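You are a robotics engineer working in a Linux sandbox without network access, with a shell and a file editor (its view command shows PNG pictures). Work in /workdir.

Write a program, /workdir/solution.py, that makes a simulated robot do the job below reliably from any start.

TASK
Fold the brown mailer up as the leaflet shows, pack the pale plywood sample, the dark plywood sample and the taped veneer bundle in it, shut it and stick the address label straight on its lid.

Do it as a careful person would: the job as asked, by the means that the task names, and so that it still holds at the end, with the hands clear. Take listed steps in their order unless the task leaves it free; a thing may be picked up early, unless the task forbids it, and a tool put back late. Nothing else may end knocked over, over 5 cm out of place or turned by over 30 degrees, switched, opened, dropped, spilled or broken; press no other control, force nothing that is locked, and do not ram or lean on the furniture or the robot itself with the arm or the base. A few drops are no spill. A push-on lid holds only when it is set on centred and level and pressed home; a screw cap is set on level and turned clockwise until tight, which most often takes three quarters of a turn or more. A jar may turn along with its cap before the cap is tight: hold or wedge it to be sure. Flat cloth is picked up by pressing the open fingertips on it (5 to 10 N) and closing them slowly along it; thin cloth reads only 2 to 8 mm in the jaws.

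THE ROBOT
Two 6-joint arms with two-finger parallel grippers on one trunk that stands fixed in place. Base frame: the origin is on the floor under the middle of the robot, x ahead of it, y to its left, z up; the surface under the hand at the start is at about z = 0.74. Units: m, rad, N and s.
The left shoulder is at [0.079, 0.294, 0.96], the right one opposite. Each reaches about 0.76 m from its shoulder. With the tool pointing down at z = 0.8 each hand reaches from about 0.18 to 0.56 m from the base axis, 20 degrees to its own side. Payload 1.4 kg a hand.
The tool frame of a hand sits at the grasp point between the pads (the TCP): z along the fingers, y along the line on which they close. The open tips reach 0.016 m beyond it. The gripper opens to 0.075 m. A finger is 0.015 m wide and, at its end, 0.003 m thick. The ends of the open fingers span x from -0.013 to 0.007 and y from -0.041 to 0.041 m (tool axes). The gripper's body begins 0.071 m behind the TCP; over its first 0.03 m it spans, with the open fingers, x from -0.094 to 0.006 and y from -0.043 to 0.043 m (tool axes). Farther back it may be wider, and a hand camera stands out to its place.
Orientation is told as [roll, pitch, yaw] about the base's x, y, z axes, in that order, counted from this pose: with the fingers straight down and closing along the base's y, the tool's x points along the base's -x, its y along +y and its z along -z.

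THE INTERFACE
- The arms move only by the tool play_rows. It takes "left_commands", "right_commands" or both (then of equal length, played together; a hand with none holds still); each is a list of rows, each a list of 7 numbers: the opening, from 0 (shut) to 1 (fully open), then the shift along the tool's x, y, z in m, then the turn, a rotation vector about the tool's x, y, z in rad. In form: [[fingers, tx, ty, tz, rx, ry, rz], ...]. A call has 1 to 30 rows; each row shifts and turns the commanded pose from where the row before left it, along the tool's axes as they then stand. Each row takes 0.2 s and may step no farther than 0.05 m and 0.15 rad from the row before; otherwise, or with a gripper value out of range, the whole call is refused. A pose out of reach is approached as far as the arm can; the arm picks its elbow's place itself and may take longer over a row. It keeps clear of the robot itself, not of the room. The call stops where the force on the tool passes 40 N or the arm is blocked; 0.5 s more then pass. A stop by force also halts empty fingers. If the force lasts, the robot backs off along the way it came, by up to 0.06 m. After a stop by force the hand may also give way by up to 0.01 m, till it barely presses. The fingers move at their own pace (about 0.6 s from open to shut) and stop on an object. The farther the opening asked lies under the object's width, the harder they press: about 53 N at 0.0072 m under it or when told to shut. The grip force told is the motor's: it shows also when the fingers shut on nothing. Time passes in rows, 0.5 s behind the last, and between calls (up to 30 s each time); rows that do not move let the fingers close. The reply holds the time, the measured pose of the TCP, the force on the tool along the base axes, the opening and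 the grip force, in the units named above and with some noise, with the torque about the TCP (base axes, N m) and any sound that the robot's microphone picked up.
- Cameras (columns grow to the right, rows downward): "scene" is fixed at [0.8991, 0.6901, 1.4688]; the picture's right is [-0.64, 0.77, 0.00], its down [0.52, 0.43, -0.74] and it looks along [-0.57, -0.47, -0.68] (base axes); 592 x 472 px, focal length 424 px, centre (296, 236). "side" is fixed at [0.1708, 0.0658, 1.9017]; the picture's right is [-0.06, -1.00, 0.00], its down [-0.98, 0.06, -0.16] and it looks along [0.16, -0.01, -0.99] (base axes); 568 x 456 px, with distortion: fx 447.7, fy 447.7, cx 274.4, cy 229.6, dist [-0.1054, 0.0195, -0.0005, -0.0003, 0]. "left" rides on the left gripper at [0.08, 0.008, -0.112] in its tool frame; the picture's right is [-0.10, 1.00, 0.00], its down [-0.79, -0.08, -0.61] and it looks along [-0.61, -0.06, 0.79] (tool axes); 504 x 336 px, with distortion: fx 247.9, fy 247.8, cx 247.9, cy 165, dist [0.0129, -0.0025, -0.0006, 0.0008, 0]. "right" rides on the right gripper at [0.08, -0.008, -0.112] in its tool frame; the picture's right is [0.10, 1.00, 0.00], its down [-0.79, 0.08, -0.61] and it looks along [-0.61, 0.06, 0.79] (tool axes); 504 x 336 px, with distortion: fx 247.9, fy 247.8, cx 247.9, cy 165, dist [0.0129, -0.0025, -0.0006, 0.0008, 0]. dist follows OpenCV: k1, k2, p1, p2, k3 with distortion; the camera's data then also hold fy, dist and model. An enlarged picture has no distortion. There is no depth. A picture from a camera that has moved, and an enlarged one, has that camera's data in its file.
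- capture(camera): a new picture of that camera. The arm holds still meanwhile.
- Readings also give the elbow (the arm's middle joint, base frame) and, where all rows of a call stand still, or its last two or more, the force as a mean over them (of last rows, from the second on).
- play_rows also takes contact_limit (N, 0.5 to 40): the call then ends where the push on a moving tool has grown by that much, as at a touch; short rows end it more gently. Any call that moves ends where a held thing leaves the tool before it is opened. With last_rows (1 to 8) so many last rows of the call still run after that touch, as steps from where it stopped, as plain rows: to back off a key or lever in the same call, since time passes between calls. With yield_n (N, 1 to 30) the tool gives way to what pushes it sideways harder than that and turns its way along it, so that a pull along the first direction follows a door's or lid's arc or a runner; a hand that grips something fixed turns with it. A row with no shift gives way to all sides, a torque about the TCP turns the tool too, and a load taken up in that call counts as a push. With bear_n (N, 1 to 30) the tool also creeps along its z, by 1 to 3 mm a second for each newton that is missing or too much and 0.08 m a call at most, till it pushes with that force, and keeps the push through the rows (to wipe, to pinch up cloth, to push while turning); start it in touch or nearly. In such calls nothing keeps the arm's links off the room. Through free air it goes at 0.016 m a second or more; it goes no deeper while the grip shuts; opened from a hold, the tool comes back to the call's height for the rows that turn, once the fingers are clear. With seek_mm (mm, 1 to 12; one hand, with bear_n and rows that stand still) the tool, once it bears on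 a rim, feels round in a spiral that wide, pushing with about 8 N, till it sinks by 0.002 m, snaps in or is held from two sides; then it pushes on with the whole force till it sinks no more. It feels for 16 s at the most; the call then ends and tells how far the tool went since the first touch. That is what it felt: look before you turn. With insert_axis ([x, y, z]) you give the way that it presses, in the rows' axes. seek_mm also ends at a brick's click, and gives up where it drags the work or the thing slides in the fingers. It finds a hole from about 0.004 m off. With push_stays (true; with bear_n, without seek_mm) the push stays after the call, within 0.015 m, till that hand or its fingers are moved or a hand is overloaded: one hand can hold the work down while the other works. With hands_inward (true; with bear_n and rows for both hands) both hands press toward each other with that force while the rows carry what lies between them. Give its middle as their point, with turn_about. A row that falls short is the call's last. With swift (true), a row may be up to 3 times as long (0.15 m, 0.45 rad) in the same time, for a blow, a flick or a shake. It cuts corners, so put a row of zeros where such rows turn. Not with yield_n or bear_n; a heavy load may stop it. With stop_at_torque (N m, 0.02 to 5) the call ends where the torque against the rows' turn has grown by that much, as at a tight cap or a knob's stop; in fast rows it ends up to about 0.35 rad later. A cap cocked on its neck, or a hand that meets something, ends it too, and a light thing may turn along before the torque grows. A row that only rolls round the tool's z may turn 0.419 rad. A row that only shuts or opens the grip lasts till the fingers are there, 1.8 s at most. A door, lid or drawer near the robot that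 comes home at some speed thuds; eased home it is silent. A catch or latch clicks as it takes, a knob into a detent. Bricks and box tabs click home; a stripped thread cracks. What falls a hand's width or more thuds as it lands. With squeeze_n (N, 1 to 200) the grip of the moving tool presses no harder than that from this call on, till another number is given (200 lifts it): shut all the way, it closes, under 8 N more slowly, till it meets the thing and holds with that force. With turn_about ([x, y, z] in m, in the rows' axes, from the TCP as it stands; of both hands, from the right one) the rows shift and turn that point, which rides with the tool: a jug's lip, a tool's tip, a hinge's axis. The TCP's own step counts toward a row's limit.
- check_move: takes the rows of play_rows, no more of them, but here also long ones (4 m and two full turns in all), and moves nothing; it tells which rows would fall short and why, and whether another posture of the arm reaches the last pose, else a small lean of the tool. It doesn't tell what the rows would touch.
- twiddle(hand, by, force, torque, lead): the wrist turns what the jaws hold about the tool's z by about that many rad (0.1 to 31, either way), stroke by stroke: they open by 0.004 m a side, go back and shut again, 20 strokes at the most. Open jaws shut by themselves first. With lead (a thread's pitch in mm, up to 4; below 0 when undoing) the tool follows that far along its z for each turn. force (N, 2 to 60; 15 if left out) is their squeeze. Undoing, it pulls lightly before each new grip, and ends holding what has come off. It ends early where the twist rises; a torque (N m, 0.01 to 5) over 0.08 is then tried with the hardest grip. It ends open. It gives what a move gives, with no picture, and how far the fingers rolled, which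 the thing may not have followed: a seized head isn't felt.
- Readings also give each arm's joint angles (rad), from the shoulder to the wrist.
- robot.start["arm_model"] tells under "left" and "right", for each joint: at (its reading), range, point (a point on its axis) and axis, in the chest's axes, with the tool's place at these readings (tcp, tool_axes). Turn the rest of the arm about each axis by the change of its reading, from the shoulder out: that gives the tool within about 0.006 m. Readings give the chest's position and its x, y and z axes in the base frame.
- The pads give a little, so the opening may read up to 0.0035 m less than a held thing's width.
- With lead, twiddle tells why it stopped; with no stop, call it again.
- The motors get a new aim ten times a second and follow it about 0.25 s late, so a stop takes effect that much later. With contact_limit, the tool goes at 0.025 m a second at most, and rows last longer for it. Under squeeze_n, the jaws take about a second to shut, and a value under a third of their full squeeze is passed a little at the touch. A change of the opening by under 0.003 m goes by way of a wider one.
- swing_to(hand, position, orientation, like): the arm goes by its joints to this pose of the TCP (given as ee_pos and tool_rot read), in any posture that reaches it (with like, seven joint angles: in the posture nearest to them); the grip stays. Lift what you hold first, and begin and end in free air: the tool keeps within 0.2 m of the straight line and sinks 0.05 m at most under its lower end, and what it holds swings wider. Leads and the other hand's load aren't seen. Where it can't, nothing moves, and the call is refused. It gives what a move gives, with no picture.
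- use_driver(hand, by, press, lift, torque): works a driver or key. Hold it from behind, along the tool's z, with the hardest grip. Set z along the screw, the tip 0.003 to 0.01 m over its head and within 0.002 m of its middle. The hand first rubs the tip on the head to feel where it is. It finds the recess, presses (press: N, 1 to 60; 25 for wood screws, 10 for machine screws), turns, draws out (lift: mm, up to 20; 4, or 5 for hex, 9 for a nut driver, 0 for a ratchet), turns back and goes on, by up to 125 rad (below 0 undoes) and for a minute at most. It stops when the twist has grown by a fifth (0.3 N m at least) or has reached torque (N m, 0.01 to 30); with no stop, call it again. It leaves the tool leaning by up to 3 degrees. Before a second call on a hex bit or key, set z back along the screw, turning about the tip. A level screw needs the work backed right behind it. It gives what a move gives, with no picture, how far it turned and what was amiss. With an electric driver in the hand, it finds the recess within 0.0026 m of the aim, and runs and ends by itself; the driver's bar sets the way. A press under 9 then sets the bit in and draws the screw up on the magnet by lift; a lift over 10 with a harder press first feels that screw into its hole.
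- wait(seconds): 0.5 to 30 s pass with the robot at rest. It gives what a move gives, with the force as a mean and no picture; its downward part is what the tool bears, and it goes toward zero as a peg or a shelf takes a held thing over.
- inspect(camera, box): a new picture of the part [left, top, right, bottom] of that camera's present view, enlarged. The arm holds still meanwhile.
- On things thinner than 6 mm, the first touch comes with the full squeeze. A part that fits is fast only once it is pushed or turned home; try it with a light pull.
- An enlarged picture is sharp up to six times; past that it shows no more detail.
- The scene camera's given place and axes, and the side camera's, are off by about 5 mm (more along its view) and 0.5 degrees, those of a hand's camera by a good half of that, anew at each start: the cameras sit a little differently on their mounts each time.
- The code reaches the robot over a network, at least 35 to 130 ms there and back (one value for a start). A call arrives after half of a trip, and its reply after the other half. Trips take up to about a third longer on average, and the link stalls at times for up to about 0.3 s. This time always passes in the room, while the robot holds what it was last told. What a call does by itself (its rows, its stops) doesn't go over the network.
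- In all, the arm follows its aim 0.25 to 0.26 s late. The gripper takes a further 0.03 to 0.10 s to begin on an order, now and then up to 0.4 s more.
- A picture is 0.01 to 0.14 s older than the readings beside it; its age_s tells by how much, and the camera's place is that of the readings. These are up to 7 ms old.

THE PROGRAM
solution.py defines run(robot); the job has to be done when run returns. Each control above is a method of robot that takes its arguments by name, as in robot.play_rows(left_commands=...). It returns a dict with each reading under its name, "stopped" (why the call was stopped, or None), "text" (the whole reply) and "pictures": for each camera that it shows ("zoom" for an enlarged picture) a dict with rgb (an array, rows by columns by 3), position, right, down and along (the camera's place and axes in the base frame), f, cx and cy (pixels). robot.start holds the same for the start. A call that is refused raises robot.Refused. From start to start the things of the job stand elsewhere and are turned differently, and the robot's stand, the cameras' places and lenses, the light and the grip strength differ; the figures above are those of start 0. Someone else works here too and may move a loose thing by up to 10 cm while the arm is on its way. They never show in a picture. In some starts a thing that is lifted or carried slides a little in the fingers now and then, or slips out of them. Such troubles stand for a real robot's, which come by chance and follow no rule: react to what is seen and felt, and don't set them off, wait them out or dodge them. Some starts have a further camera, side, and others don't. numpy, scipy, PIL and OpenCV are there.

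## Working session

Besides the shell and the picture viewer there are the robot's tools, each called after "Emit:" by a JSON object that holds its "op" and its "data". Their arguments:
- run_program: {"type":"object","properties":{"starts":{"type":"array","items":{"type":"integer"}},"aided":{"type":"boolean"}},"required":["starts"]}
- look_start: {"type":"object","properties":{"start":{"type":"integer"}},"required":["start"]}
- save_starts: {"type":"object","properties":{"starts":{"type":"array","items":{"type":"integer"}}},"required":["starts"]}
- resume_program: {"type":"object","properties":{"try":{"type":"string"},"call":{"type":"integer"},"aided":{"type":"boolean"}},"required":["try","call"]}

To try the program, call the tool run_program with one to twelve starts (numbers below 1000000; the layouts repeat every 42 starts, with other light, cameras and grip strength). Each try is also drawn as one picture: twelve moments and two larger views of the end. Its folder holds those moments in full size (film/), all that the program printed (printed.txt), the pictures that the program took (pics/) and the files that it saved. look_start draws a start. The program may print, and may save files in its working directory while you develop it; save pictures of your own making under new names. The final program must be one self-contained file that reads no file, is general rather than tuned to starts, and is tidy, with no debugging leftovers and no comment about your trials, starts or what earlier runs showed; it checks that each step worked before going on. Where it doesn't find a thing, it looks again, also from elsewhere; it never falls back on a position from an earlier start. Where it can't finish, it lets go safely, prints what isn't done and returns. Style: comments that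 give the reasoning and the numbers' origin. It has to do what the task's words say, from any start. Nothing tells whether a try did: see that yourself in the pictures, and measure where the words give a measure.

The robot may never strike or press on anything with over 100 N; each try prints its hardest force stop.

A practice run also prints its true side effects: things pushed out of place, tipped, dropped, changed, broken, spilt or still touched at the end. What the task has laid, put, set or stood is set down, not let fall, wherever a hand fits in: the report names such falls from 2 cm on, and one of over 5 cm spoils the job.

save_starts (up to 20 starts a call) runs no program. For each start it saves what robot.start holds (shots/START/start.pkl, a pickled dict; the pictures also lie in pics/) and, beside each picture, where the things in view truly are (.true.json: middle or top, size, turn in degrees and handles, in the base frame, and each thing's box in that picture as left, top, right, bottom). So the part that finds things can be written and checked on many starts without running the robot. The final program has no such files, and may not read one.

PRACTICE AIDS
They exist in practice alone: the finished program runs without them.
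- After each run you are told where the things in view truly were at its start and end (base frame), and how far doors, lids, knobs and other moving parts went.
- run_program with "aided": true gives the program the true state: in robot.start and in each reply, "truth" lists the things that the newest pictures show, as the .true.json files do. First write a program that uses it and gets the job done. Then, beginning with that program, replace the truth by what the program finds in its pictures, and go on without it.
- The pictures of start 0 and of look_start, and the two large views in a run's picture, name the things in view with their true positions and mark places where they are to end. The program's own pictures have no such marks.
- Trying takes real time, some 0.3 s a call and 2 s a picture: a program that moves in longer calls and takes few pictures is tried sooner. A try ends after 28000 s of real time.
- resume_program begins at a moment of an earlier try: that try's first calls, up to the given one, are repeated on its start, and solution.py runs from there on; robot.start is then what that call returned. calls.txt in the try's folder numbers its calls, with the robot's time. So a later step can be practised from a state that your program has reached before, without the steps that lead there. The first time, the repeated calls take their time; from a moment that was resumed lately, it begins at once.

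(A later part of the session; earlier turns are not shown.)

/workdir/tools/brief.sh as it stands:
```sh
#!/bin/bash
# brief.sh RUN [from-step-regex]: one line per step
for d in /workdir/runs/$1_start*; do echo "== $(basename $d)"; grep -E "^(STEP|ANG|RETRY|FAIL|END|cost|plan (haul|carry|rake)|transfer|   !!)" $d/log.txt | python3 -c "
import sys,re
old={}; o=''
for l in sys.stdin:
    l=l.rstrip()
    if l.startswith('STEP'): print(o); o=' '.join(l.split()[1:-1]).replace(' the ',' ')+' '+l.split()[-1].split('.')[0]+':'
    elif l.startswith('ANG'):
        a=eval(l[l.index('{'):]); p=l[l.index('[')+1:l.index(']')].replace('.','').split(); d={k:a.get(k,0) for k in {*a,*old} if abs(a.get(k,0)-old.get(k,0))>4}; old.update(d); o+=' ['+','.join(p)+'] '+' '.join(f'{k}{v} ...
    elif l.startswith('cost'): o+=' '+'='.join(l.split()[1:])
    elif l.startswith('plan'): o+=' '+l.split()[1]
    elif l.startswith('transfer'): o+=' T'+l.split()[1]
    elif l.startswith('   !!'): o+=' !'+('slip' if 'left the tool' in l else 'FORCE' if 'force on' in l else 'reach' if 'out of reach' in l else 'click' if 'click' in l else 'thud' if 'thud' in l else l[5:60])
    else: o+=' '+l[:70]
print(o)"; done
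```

```bash
cd /workdir; for s in 37 1; do awk '/^STEP shut/{n++} n>=1' runs/062_start$s/log.txt | grep -vE "^(  there|cost)" | cut -c1-135 | awk '{k=$1} k~/^close/&&k==p{last=$0;next} {if(last)print last; last=""; if(k~/^close/){last=$0}else print; p=k}' | head -$([ $s = 1 ] && echo 52 || echo 24); done; ls runs/062_start37/pics | grep png | tail -32 | tr '\n' ' '
```

```text
STEP shut the lid 1126.6
plan close 2.7 left [  0.   71.5 175.6] [ 0.5  0.  -0.9] [58, 58, 59, 60, 54, 46, 47, 46, 45, 45, 43, 75, 75, 75, 75, 75, 75]
at 1131.5 L[-5 109 220] d[-1 2 -4] F[2 2 1] o58 box[0 0 1]0/0 
close0 1133.2 L[-3 96 204] d[-3 -1 -4] F[4 4 2] o59 l=8 tf=64
close1 1134.3 L[-3 84 188] d[-3 -1 -4] F[2 2 4] o60 l=12 tf=85
close2 1136.1 L[-4 76 173] d[-4 5 -2] F[1 2 5] o54 tf=108
close3 1137.4 L[-2 58 164] d[-2 3 1] F[1 3 4] o46 tf=114
close4 1139.2 L[0 42 152] d[0 6 4] F[-2 0 3] o45 box[0 -1 1]0/0 bw=86 l=20 tf=120
close5 1141.0 L[1 18 141] d[1 -1 1] F[1 1 1] o44 box[0 -1 2]0/0 bw=89 l=32
close6 1142.7 L[2 4 129] d[2 -2 -2] F[1 1 3] o46 box[0 0 1]0/0 l=44
close7 1144.5 L[1 -5 118] d[1 -3 -4] F[-1 -1 3] o48 l=53 tf=117
close8 1147.1 L[1 -12 108] d[1 -1 -5] F[0 -1 2] o43 
close9 1148.4 L[2 -8 106] d[0 -4 -1] F[-2 -1 3] o75 box[-1 1 1]0/0 tf=71
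close10 1151.2 L[3 -1 115] d[3 3 11] F[-1 -1 6] o75 
close11 1153.8 L[7 8 122] d[7 12 22] F[-4 -1 15] o75 tf=69
close12 1156.3 L[7 15 116] d[7 21 26] F[-5 -2 15] o75 
close13 1158.8 L[9 18 113] d[9 26 33] F[-3 0 16] o75 box[5 4 15]2/12 
press 1159.8 L[8 29 118] d[-3 13 5] F[-2 -1 10] o75 box[5 5 19]2/17 tilt=17
pressed 1175.3 L[8 29 118] d[-3 13 5] F[-2 -1 10] o75 R[204 -216 288] d[0 -3 0] F[0 0 -1] o75 box[5 5 20]2/17 
off 1178.2 L[-10 3 128] d[13 15 13] F[2 2 2] o75 box[-13 -30 1]1/0 l=36 tf=78 tilt=0
ANG 1182.0 [386.   5. -74.] {'fw': 91, 'bw': 84, 'l': 36, 'tf': 62, 'rfe': 90, 'rbe': 90, 'row': 90, 'rwt': 81, 'riw': 98, 'rlw': 95, '
STEP shut the lid 1182.0
RETRY no hand can slide the mailer
ANG 1182.0 [386.   5. -74.] {'fw': 91, 'bw': 84, 'l': 36, 'tf': 62, 'rfe': 90, 'rbe': 90, 'row': 90, 'rwt': 81, 'riw': 98, 'rlw': 95, '
STEP shut the lid 1173.0
plan carry 0.2 -1 [ 30.  -60.8  43. ] [ 0. -0. -1.] [388.  47. -93.] [428.   7. -75.]
held 1180.9 L[28 -61 41] d[-2 0 -2] F[0 1 1] o3 R[317 -93 282] d[1 0 1] F[0 -1 -1] o75 box[0 -2 1]0/0 
carry 1183.1 L[85 -9 42] d[-1 0 -1] F[-4 -4 0] o3 box[40 39 2]18/0 
up 1185.5 L[29 -59 91] d[0 1 -1] F[4 2 -1] o26 box[1 -3 1]0/0 
ANG 1189.8 [425.   5. -75.] {'fw': 91, 'bw': 84, 'tf': 46, 'rfe': 90, 'rbe': 90, 'row': 90, 'rwt': 81, 'riw': 99, 'rlw': 101, 'lfe': 90
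plan close 2.9 left [-35.   70.3 175.3] [ 0.5  0.  -0.9] [54, 54, 59, 60, 54, 46, 47, 46, 45, 45, 43, 75, 75, 75, 75, 75, 75]
at 1194.6 L[-38 107 228] d[1 2 1] F[0 0 1] o54 box[0 0 1]0/0 
close0 1196.6 L[-38 89 203] d[-3 -6 -4] F[0 2 2] o59 box[1 -1 1]0/0 l=10 tf=61
close1 1198.3 L[-38 77 187] d[-3 -7 -5] F[2 1 4] o61 l=14 tf=81
close2 1200.1 L[-39 75 175] d[-4 5 0] F[1 1 6] o54 tf=104
close3 1202.3 L[-37 55 165] d[-2 0 3] F[1 2 5] o47 
close4 1204.6 L[-34 40 152] d[1 5 4] F[0 1 3] o47 
close5 1209.4 L[-36 13 133] d[-1 -5 -7] F[0 -1 1] o49 box[0 -2 1]0/0 l=45
close6 1211.3 L[-34 3 126] d[1 -3 -4] F[0 1 0] o44 box[1 -1 1]0/0 l=53 tf=113
close7 1213.3 L[-35 -3 120] d[0 0 -1] F[0 -1 2] o43 box[0 0 1]0/0 l=60
close8 1214.7 L[-34 -12 109] d[1 -1 -4] F[1 0 2] o47 box[0 1 1]0/0 l=66 tf=110
close9 1216.2 L[-35 -9 102] d[-1 -4 -4] F[-2 -2 4] o75 box[0 3 1]-1/0 l=71 tf=68
close10 1219.4 L[-33 -3 113] d[2 2 9] F[-2 -1 4] o75 
close11 1222.3 L[-27 10 119] d[8 14 20] F[-2 -3 14] o75 box[6 8 6]1/5 
close12 1224.9 L[-26 14 113] d[9 20 24] F[-4 1 14] o75 box[7 10 13]1/11 
close13 1227.5 L[-25 18 108] d[10 27 29] F[-3 2 14] o75 
press 1228.5 L[-26 31 113] d[-2 15 5] F[0 0 9] o75 box[8 13 26]1/24 l=82 tilt=24
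pressed 1244.1 L[-26 31 113] d[-2 15 5] F[0 0 9] o75 R[223 -211 283] d[1 0 2] F[0 0 0] o75 box[7 12 28]2/25 
off 1247.2 L[-42 4 132] d[16 16 18] F[2 2 3] o75 box[-6 -8 1]0/0 l=47 tilt=0
ANG 1250.5 [416.  43. -80.] {'fw': 91, 'bw': 84, 'l': 41, 'tf': 65, 'rfe': 90, 'rbe': 90, 'row': 90, 'rwt': 81, 'riw': 99, 'rlw': 100, 
STEP shut the lid 1250.5
plan close 0.0 left [  0.    6.4 152.3] [ 0.   0.6 -0.8] [62, 62, 58, 58, 51, 42, 41, 41, 41, 41, 39, 75, 75, 75, 75, 75, 75]
at 1255.3 L[2 -1 195] d[0 0 -1] F[0 -1 0] o62 box[0 0 1]0/0 l=41
close0 1256.8 L[0 1 185] d[0 0 0] F[-1 0 2] o58 
close1 1259.7 L[-2 4 162] d[-2 -1 -7] F[-1 -1 1] o58 
close2 1262.5 L[2 11 153] d[2 5 1] F[0 0 2] o51 
close3 1265.4 L[-2 -1 134] d[-2 -5 -7] F[-1 -1 1] o43 
close4 1266.9 L[-3 0 131] d[-1 -3 -1] F[0 0 2] o41 
close5 1268.2 L[-2 -3 126] d[-2 -1 0] F[-1 1 1] o41 l=66
close6 1269.0 L[-1 -4 123] d[-1 0 3] F[-1 0 1] o41 
close7 1270.0 L[-1 -6 119] d[-1 0 3] F[0 0 2] o41 l=70
close8 1271.8 L[1 -12 110] d[1 0 1] F[-1 1 2] o40 box[0 26 1]2/0 l=74
close9 1273.2 L[3 -10 103] d[2 -4 -2] F[-1 0 0] o75 l=78 tf=67
close10 1276.3 L[2 -9 100] d[2 -3 -1] F[0 -2 1] o75 
close11 1277.5 L[0 -6 97] d[0 -1 1] F[-1 -2 1] o75 
close12 1278.5 L[-1 -5 88] d[0 -1 1] F[-1 -1 2] o75 l=85
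close13 1279.5 L[-1 -7 80] d[-1 2 4] F[1 -1 4] o75 l=89 tf=53
press 1280.7 L[2 -10 75] d[1 -1 -4] F[0 1 9] o75 l=91 tf=36
pressed 1296.3 L[2 -10 75] d[1 -1 -4] F[0 1 9] o75 R[280 -189 284] d[1 0 3] F[-1 0 0] o75 tf=33
off 1299.2 L[0 -13 120] d[-1 3 2] F[-2 -1 -1] o75 box[-1 25 1]2/0 l=69 tf=52
ANG 1302.0 [441.  48. -79.] {'fw': 91, 'bw': 84, 'l': 58, 'tf': 52, 'rfe': 90, 'rbe': 90, 'row': 90, 'rwt': 81, 'riw': 98, 'rlw': 100, 
STEP shut the lid 1302.0
RETRY the arms find no way
ANG 1302.0 [441.  48. -79.] {'fw': 91, 'bw': 84, 'l': 58, 'tf': 52, 'rfe': 90, 'rbe': 90, 'row': 90, 'rwt': 81, 'riw': 98, 'rlw': 100, 
FAIL shut the lid [1, 1, 1, 1, 1, 1, 1, 1, 1, 1, 2, 1, 3, 1, 1, 1, 1, 3]
ANG 1317.4 [441.  48. -79.] {'fw': 91, 'bw': 84, 'l': 58, 'tf': 52, 'rfe': 90, 'rbe': 90, 'row': 90, 'rwt': 81, 'riw': 98, 'rlw': 100, 
707_zoom.png 708_zoom.png 709_left.png 710_right.png 716_zoom.png 717_right.png 720_zoom.png 721_right.png 724_zoom.png 725_right.png 727_zoom.png 728_right.png 732_zoom.png 733_right.png 736_zoom.png 737_right.png 755_zoom.png 756_zoom.png 757_left.png 758_right.png 759_zoom.png 760_zoom.png 761_left.png 762_right.png 763_zoom.png 764_zoom.png 765_left.png 766_right.png 768_zoom.png 769_zoom.png 770_left.png 771_right.png 
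```

```bash
cd /workdir; ls; wc -l src/*.py tools/*; cat src/lib.py
```

```text
pics
runs
shots
solution.py
src
start0
tools
view
   115 src/dev.py
   115 src/end.py
    91 src/end_v1.py
    97 src/end_v2.py
    31 src/geo.py
    26 src/kin.py
   214 src/lib.py
   126 src/lib_v1.py
   170 src/lib_v3.py
   356 src/ops.py
    30 src/ops_v1.py
   100 src/ops_v2.py
   108 src/ops_v3.py
   237 src/ops_v4.py
   253 src/ops_v5.py
   273 src/ops_v6.py
   299 src/ops_v7.py
   175 src/plan.py
   151 src/plan_v1.py
    66 src/see.py
   120 src/vis.py
    47 src/x0.py
    41 src/x1.py
    54 src/x10.py
    51 src/x11.py
    23 src/x12.py
    60 src/x13.py
   106 src/x14.py
   113 src/x15.py
    19 src/x2.py
    21 src/x3.py
    22 src/x4.py
    21 src/x5.py
    18 src/x6.py
    47 src/x7.py
    50 src/x8.py
    52 src/x9.py
    15 src/xc.py
    12 src/xt.py
    16 tools/brief.sh
    37 tools/cal.py
    44 tools/cal2.py
    33 tools/cal3.py
    63 tools/cals.pkl
    42 tools/design.py
    26 tools/dry.py
    49 tools/fing.py
     6 tools/keep.py
     3 tools/last.sh
    13 tools/lay.py
    42 tools/layouts.pkl
    16 tools/maps.py
    15 tools/mk.py
    68 tools/mock.py
    64 tools/o.py
     6 tools/off.py
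    16 tools/parts.py
    60 tools/pl.py
    93 tools/plan.py
  2754 tools/pnp.pkl
     1 tools/poses.npy
     6 tools/rec.py
    13 tools/s58.py
     8 tools/ser.py
    10 tools/summ.py
     4 tools/sweep.sh
    17 tools/t1.py
    15 tools/tab.py
   660 tools/truths.pkl
    29 tools/vz.py
  8154 total
import numpy as np, cv2, time, copy, pickle, os, re
from scipy.spatial.transform import Rotation as Rot
from functools import lru_cache
from scipy.sparse import coo_matrix
from scipy.sparse.csgraph import dijkstra
np.set_printoptions(precision=1,suppress=True,linewidth=200)
A=np.array; rad=np.radians; deg=np.degrees; norm=np.linalg.norm
START=int((os.path.basename(os.getcwd())+'start0').split('start')[1]); VAR=START//42
LOG=open('log.txt','w'); REC=open('rec.pkl','wb')
def log(*a): print(*a,file=LOG,flush=True)
def unit(v): v=A(v,float); return v/norm(v)
def expm(v): return cv2.Rodrigues(A(v,float))[0]
def logm(R): return Rot.from_matrix(R).as_rotvec()
def rot(ax,d): return expm(unit(ax)*rad(d))
def frame(z,x):
    z=unit(z); x=unit(A(x,float)-z*(z@A(x,float))); return np.stack([x,np.cross(z,x),z],1)
def dirv(tilt,az): return A([np.sin(rad(tilt))*np.cos(rad(az)),np.sin(rad(tilt))*np.sin(rad(az)),-np.cos(rad(tilt))])
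def aim(tilt,az,roll=0):
    """tool pointing toward az, tilt from straight down; roll 0 has the camera underneath/behind, +90 on the left of the pointing way"""
    return frame(dirv(tilt,az),dirv(tilt-90,az))@rot(Z,roll)
X,Y,Z=np.eye(3)
TIP=A([2.,0,15]); KJ=A([80,80,80,10,10,10.]); DEAD=rad([.24,.68,.42,.3,.4,.4]); TABLE=740.; GIVE=A([.001,.001,.0008,.006,.006,.006])
LIM=A([[-2.583,3.019],[-1.536,2.059],[.035,3.054],[-1.536,1.536],[.035,3.107],[-2.059,2.059]])
LEFT,RIGHT=-1,1; NAME={LEFT:'left',RIGHT:'right'}
L1,L2,L3,KINK,WRIST=264.,252.3,73.5,.2405,A([44.,0,167.])
class Short(Exception): pass
class Stopped(Short): pass
def fk(h,q):
    """place and axes of the tool, and a point on each joint's axis and that axis, for joint angles q[...,6]"""
    q1,q2,q3,q4,q5,q6=np.moveaxis(q[...,None],-2,0); sin,cos=np.sin,np.cos
    er=X*cos(h*q1)+Y*sin(h*q1); et=Y*cos(h*q1)-X*sin(h*q1); d=lambda a:er*sin(a)+Z*cos(a); ph=q2+q3+q4
    p0=A([60,-300*h,960.])+0*er; p1=p0+20*er; p2=p1+L1*d(q2); p3=p2+L2*d(q2+q3-KINK); w=p3+L3*d(ph)
    x=d(ph+np.pi/2); y=et*sin(q5)-h*d(ph)*cos(q5); z=h*et*cos(q5)+d(ph)*sin(q5)
    R=np.stack([x*cos(q6)+h*y*sin(q6),y*cos(q6)-h*x*sin(q6),z],-1)
    return w+R@WRIST,R,np.stack([p0,p1,p2,p3,w,w],-2),np.stack([h*Z+0*er,et,et,et,h*x,h*z],-2)
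def ik(h,p,R):
    """joint angles for poses p[...,3], R[...,3,3] and the least distance to a joint's end (below 0: out of reach)"""
    w=p-R@WRIST-[60,-300*h,960]; az=np.arctan2(w[...,1],w[...,0]); er=np.stack([np.cos(az),np.sin(az),0*az],-1); et=np.cross(Z,er)
    dot=lambda a,b:(a*b).sum(-1); x,z=R[...,0],R[...,2]
    be=np.arcsin(np.clip(dot(z,et),-1,1)); ph=np.arctan2(dot(z,er),z[...,2])%(2*np.pi)
    n=-er*np.cos(ph)[...,None]+Z*np.sin(ph)[...,None]; ro=np.arctan2(dot(x,np.cross(n,z)),-dot(x,n))
    r=dot(w,er)-20-L3*np.sin(ph); u=w[...,2]-L3*np.cos(ph); c=(r*r+u*u-L1*L1-L2*L2)/(2*L1*L2); e=np.arccos(np.clip(c,-1,1))
    q2=np.arctan2(r,u)-np.arctan2(L2*np.sin(e),L1+L2*np.cos(e)); q=np.stack([h*az,q2,e+KINK,ph-q2-e-KINK,np.pi/2-h*be,h*ro],-1)
    return q,np.minimum(np.minimum(q-LIM[:,0],LIM[:,1]-q).min(-1),2*(.97-c))
class G:
    """goal of a hand: tool point pt at p with axes R (box frame), opening g in mm, pressing with F"""
    def __init__(s,p,R,g=0,F=(0,0,0),pt=TIP): s.p=A(p,float); s.R=R; s.g=g; s.F=A(F,float); s.pt=A(pt,float)
    def but(s,**k):
        d=dict(p=s.p,R=s.R,g=s.g,F=s.F,pt=s.pt); d.update(k); return G(**d)
    def by(s,*d,**k): return s.but(p=s.p+A(d),**k)
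    def side(s,h):
        if h==RIGHT: return s
        m=A([-1,1,1]); t=A([1,-1,1]); return G(s.p*m,m[:,None]*s.R*t,s.g,s.F*m,s.pt*t)
def mount(h): return frame([-.609,h*.0597,.791],[h*.0975,.9952,0]),A([80,-8.*h,-111.6])
def weight(O,W,hand):
    """torque of the arm's own weight about each joint, N m"""
    c=A([O[0],(O[1]+O[2])/2,(O[2]+O[3])/2,O[4],O[4],hand]); m=A([0,1.2,1,.5,0,.9])*.00981
    M=np.cumsum(m[::-1])[::-1]; lever=np.cumsum((c*m[:,None])[::-1],0)[::-1]-O*M[:,None]
    return lever[:,0]*W[:,1]-lever[:,1]*W[:,0]
# spread of the hidden errors: joint zeros, joint give per N m, joint play, link lengths, base tilt, base shift, camera turn, camera shift
SPREAD=np.r_[rad([2,1.5,1.5,2.5,1.5,4]),0,.001,.001,.005,.005,0,rad([.06]*6),[2]*5,rad([.5,.5]),12,12,4,rad([.25]*3),3,3,3]
USUAL=np.r_[[0]*6,0,.0009,.0005,.005,.005,0,rad([-.13,-.04,-.01,0,-.07,-.04]),[0]*16]
def true_pose(h,q,play,cal):
    p,R,O,W=fk(h,q); p,R,O,W=fk(h,q+cal[:6]+cal[6:12]*weight(O,W,p+R@[-44,0,-90.])+cal[12:18]*play/DEAD)
    d=O[1:5]-O[:4]; p=p+cal[18:22]@(d/norm(d,axis=1)[:,None])+cal[22]*W[1]; Q=expm([cal[23],cal[24],0])
    return O[0]+Q@(p-O[0])+cal[25:28],Q@R
def true_camera(h,q,play,cal):
    p,R=true_pose(h,q,play,cal); Rm,pm=mount(h); return R@expm(cal[28:31])@Rm,p+R@(pm+cal[31:34])
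class Arm:
    def __init__(s,h,start): s.h=h; s.cal=USUAL.copy(); s.doubt=np.eye(len(USUAL)); s.read(start); s.g=s.opening; s.rest(); s.astray=False
    def pose(s,q): return true_pose(s.h,q,s.play,s.cal)
    def solve(s,p,R,q):
        """joint readings that truly put the tool at p, R; q is a posture near by"""
        for _ in range(2):
            pt,Rt=s.pose(q); pn,Rn,_,_=fk(s.h,q); q,m=ik(s.h,p+pn-pt,R@Rt.T@Rn)
        return q,m
    def read(s,l):
        n=NAME[s.h]; s.qm=np.delete(A(l[n+'_joint angles']),2); s.opening=l[n+'_opening']*1000; s.force=A(l[n+'_force']); s.grip=l[n+'_grasp_force']
    def rest(s): s.q=s.qm.copy(); s.qc=s.qm.copy(); s.F=np.zeros(3); s.play=np.zeros(6); s.bend=np.zeros(6); s.trim=np.zeros(6); s.pt=TIP
    def state(s): return {k:getattr(s,k) for k in('q','qc','F','play','bend','trim','pt','g','cal')}
class Rig:
    def __init__(s,robot):
        s.r=robot; s.last=robot.start; s.arm={h:Arm(h,robot.start) for h in NAME}; s.th={}; s.ang={k:0 for k in(*PANELS,'tilt')}; s.held={}; s.nz=0; s.clicks=0
        s.cams=dict(robot.start['pictures']); s.blocks={}; s.things={}; s.packed={}; s.shun={}; s.fixed={c:np.zeros(6) for c in('scene','side') if c in s.cams}
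        if CMD:
            for h in NAME: s.arm[h].__dict__.update(CMD[h])
            s.th,s.ang=CMD['th'],CMD['ang']; s.set(*CMD['box'])
        s.truth()
    def truth(s):
        for t in s.last.get('truth',[]):
            s.th[t['name']]=t
            if t['name']=='brown mailer': s.ang['tilt']=float(t['tilt']*(t['tilt']>2))
            if 'now' in t: s.ang[''.join(w[0] for w in t['name'].split()[2:])]=t['now']
    def box(s):
        m=s.th['brown mailer']; s.set(m['centre'][0]*1000,m['centre'][1]*1000,(m['yaw']+270)%360-270)
    def set(s,x,y,yaw): s.c=A([x,y,TABLE]); s.yaw=yaw; s.M=rot(Z,yaw)
    def into(s,g,pose):
        """a goal given in the frame of a thing at this pose, in the mailer's frame"""
        M=s.M.T@rot(Z,pose[2]); return g.but(p=s.M.T@([*pose[:2],TABLE]-s.c)+M@g.p,R=M@g.R,F=M@g.F)
    def world(s,x,y,yaw): return (*(s.c+s.M@[x,y,0])[:2],s.yaw+yaw)
    def at(s,h,pt=TIP):
        p,R=s.arm[h].pose(s.arm[h].qm-s.arm[h].bend); return s.M.T@(p+R@pt-s.c)
    def axes(s,h): return s.M.T@s.arm[h].pose(s.arm[h].qm-s.arm[h].bend)[1]
    def goal(s,h,pt=TIP):
        a=s.arm[h]; p,R=a.pose(a.q); return G(s.M.T@(p+R@pt-s.c),s.M.T@R,a.g,s.M.T@a.F,pt)
    def need(s,h):
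        """the further force that would bring the tool point to its goal"""
        a=s.arm[h]; p,R,O,W=fk(h,a.q); J=np.cross(W,p+R@a.pt-O); C=J.T@(J/KJ[:,None])/1000+1.5*np.eye(3)
        return s.M.T@np.linalg.solve(C,s.M@(s.goal(h,a.pt).p-s.at(h,a.pt)))
    def go(s,T,v=40,tag='',hold=0,w=0.12,rows=1,tries=1,**k):
        T={h:(g if isinstance(g,list) else [g]) for h,g in T.items()}
        seq={h:[] for h in T}; cur={h:s.arm[h].state() for h in T}
        for i in range(max(map(len,T.values()))):
            n=rows; leg={}
            for h,gs in T.items():
                g=gs[min(i,len(gs)-1)]; c=cur[h]; p,R=s.arm[h].pose(c['q']); p=p+R@g.pt
                dp=s.c+s.M@g.p-p; dr=logm(R.T@s.M@g.R); dF=s.M@g.F-c['F']; leg[h]=(g,p,R,dp,dr,dF,c['F'],c['g'],c['pt'])
                n=max(n,int(np.ceil(max(norm(dp)/v,norm(dr)/w,norm(dF)/5)-1e-3)))
            for h,(g,p,R,dp,dr,dF,F0,g0,pt0) in leg.items():
                for j in range(1,n+1):
                    u=j/n; c=cur[h]; Q=R@expm(dr*u); P=p+dp*u; q,m=s.arm[h].solve(P-Q@g.pt,Q,c['q'])
                    if m<-.03: raise Short(f'{tag} {h} ik {deg(m):.0f} leg {i} {deg(q).round()}')
                    pn,Rn,O,W=fk(h,q); F=F0+dF*u; play=np.clip(c['play']+2*(q-c['q']),-DEAD,DEAD)
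                    J=np.cross(W,pn+Rn@(pt0+(g.pt-pt0)*u)-O); tau=J@F/1000; tau*=min(1,92/(norm(tau*(1/KJ+GIVE)@J)+1e-6))
                    qc=np.clip(q+play+c['trim']+tau*(1/KJ+GIVE),LIM[:,0]+.01,LIM[:,1]-.01)
                    cur[h]=dict(q=q,bend=tau*GIVE,trim=c['trim'],qc=qc,F=F,play=play,pt=g.pt,g=g0+(g.g-g0)*u); seq[h].append(cur[h])
        for h in seq: seq[h]+=[seq[h][-1]]*hold
        others={h:s.goal(h,a.pt) for h,a in s.arm.items() if h not in T and a.F.any()}
        try: s.play(seq,tag,**k)
        except Stopped:
            tries+=.75*(tries>0 and 'left the tool' in s.last['text'])
            if tries<1: raise
            if others: s.go(others,tries=.9)
            left={h:g[int(np.argmin([norm(e.p-s.at(h,e.pt)) for e in g])):] for h,g in T.items()}; s.go(left,v=v*.7,tag=tag,hold=hold,w=w,tries=tries-1,**k)
    def exact(s,h,g,within=1.2,**k):
        """goes to a goal in free air and takes out what the joints' friction leaves"""
        s.go({h:g},**k); a=s.arm[h]
        for _ in range(4):
            if max(norm(s.at(h,pt)-s.goal(h,pt).p) for pt in(TIP+Y*a.g/2,TIP-Y*a.g/2))<within: break
            e=np.clip(a.q-a.qm,-.02,.02); s.play({h:[dict(a.state(),trim=a.trim+e,qc=a.qc+e)]},'')
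    def grip(s,h,g,hold=1,**k):
        a=s.arm[h]; s.go({h:s.goal(h,a.pt).but(g=g)},hold=hold,**k)
    def joints(s,Q,g=None,tag=''):
        seq={}
        for h,way in Q.items():
            a=s.arm[h]; q0,play=a.q,a.play; seq[h]=[]
            for q in np.atleast_2d(way):
                play=np.clip(play+2*(q-q0),-DEAD,DEAD); n=int(np.ceil(np.abs(q-q0).max()/.1))
                seq[h]+=[dict(q=v,qc=v+play,F=np.zeros(3),play=play,bend=np.zeros(6),trim=np.zeros(6),pt=TIP,g=a.g if g is None else g) for v in np.linspace(q0,q,n+1)[1:]]; q0=q
        n=max(map(len,seq.values()))
        if n: s.play({h:v+v[-1:]*(n-len(v)) for h,v in seq.items() if v},tag)
    def anchor(s,h):
        """rows are relative; after one that fell short, a swing to the present pose makes the commanded pose known again"""
        a=s.arm[h]; p,R,_,_=fk(h,a.qc); before=a.qm-a.qc
        try: s.last={**s.last,**s.r.swing_to(hand=NAME[h],position=list(p/1000),orientation=list(Rot.from_matrix(R@np.diag([-1,1,-1])).as_euler('xyz')),like=list(np.insert(a.qc,2,0)))}
        except s.r.Refused as e: a.astray=True; return log('anchor refused',e)
        a.read(s.last); a.astray=False; log('anchor',s.last['t'],deg(before),deg(a.qm-a.qc),s.last['stopped'] or '')
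    def balls(s,h): a=s.arm[h]; return balls(h,a.q+a.cal[:6],a.g)+a.cal[25:28].astype(np.float32)
    def play(s,seq,tag,**k):
        T=seq; h=list(T)[0]
        steps=[]; first=prev={h:s.arm[h].state() for h in T}
        for i in range(len(seq[h])):
            ends={h:(fk(h,prev[h]['qc']),fk(h,seq[h][i]['qc'])) for h in T}
            n=int(np.ceil(max(max(norm(b[0]-a[0])/48,norm(logm(a[1].T@b[1]))/.145,1e-3) for a,b in ends.values())))
            for j in range(1,n+1): steps.append({h:dict(seq[h][i],qc=prev[h]['qc']+(seq[h][i]['qc']-prev[h]['qc'])*j/n) for h in T})
            prev={h:seq[h][i] for h in T}
        for i in range(0,len(steps),30):
            kw={NAME[h]+'_commands':[] for h in T}
            for st in steps[i:i+30]:
                for h,c in st.items():
                    a=s.arm[h]; p,R,_,_=fk(h,a.qc); p1,R1,_,_=fk(h,c['qc']); a.__dict__.update(c)
                    kw[NAME[h]+'_commands'].append([float(np.clip(c['g']/75,0,1)),*(R.T@(p1-p)/1000),*logm(R.T@R1)])
            s.last=s.r.play_rows(**kw,**k); s.truth()
            for a in s.arm.values(): a.read(s.last)
            extra=[l for l in s.last['text'].split('\n') if len(l)>100 or not l.startswith(('t:','left_','right_','chest','left joints','right joints','stops so far'))]
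            if extra: log('   !!',' | '.join(extra)[:400])
            reset=any('commanded pose is now' in l for l in extra)
            text=s.last['text']; s.clicks+='click' in text
            if reset:
                for h in s.arm: s.arm[h].rest(); s.anchor(h)
                s.last['text']=text
            pickle.dump((tag,{**{h:a.state() for h,a in s.arm.items()},'th':s.th,'ang':s.ang,'box':(*s.c[:2],s.yaw)},{a:b for a,b in s.last.items() if a!='pictures'}),REC); REC.flush()
            if reset: s.show(tag,T); log('   q',deg(s.arm[h].qm).round()); raise Stopped('stopped')
            short=re.findall(r'(left|right) hand out of reach.*?row (\d+).*?short by ([\d.]+) m',s.last['text'])
            if short:
                k=i+min(int(row) for _,row,_ in short)-1
                for h in T:
                    a=s.arm[h]; a.__dict__.update(steps[k]); before=steps[k-1][h] if k else first[h]; lack=max([float(m)*1000 for n,_,m in short if n==NAME[h]],default=0)
                    a.qc=a.qc+(before['qc']-a.qc)*min(1,lack/(norm(fk(h,a.qc)[0]-fk(h,before['qc'])[0])+1e-6)); a.astray=a.astray or lack>0
                s.show(tag,T)
                if not all(norm(s.arm[h].F)>3 for h in T): raise Short('short')
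                return
        if tag: s.show(tag,T)
    def follow(s,h,goals,cap=5,tags=None,**k):
        dF=np.zeros(3)
        for i,g in enumerate(goals):
            s.go({h:g.but(F=g.F+dF)},tag=f'{tags}{i}' if tags else '',**k); dF=dF+.7*s.need(h); dF*=min(1,cap/norm(dF))
    def show(s,tag='',T=(LEFT,RIGHT)):
        o=f"{tag} {s.last['t']}"; f=lambda v:' '.join(f'{x:.0f}' for x in v)
        for h in T:
            a=s.arm[h]; t=s.at(h,a.pt)
            o+=f" {NAME[h][0].upper()}[{f(t)}] d[{f(t-s.goal(h,a.pt).p)}] F[{f(s.M.T@a.force)}]"+(f" o{a.opening:.0f}" if a.opening>.5 else '')
        if 'brown mailer' in s.th:
            m=s.th['brown mailer']; t=f" box[{f(s.M.T@(A(m['centre'])*1000-s.c))}]{m['yaw']-s.yaw:.0f}/{m['tilt']}".replace('-0','0')
            if t!=getattr(s,'bt',''): o+=t
            s.bt=t
        old=getattr(s,'shown',{}); log(o.replace('-0','0'),' '.join(f'{k}={v:.0f}' for k,v in sorted(s.ang.items()) if abs(v-old.get(k,0))>1.9))
        s.shown={k:(v if abs(v-old.get(k,0))>1.9 else old.get(k,0)) for k,v in s.ang.items()}
    def zoom(s,cam,p=(0,0,30),w=400):
        if cam not in s.cams or cam in NAME.values(): s.cams.update(s.r.capture(camera=cam)['pictures'])
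        s.nz+=1
        c=s.cams[cam]; d=(s.c+s.M@A(p,float))/1000-c['position']; z=d@c['along']; u=A([c['cx'],c['cy']])+c['f']*A([d@c['right'],d@c['down']])/z
        h=w/1000*c['f']/z/2; H,Wd=c['rgb'].shape[:2]
        s.last={**s.last,**s.r.inspect(camera=cam,box=[max(0,int(u[0]-h)),max(0,int(u[1]-h*.8)),min(Wd,int(u[0]+h)),min(H,int(u[1]+h*.8))])}; s.truth()
```

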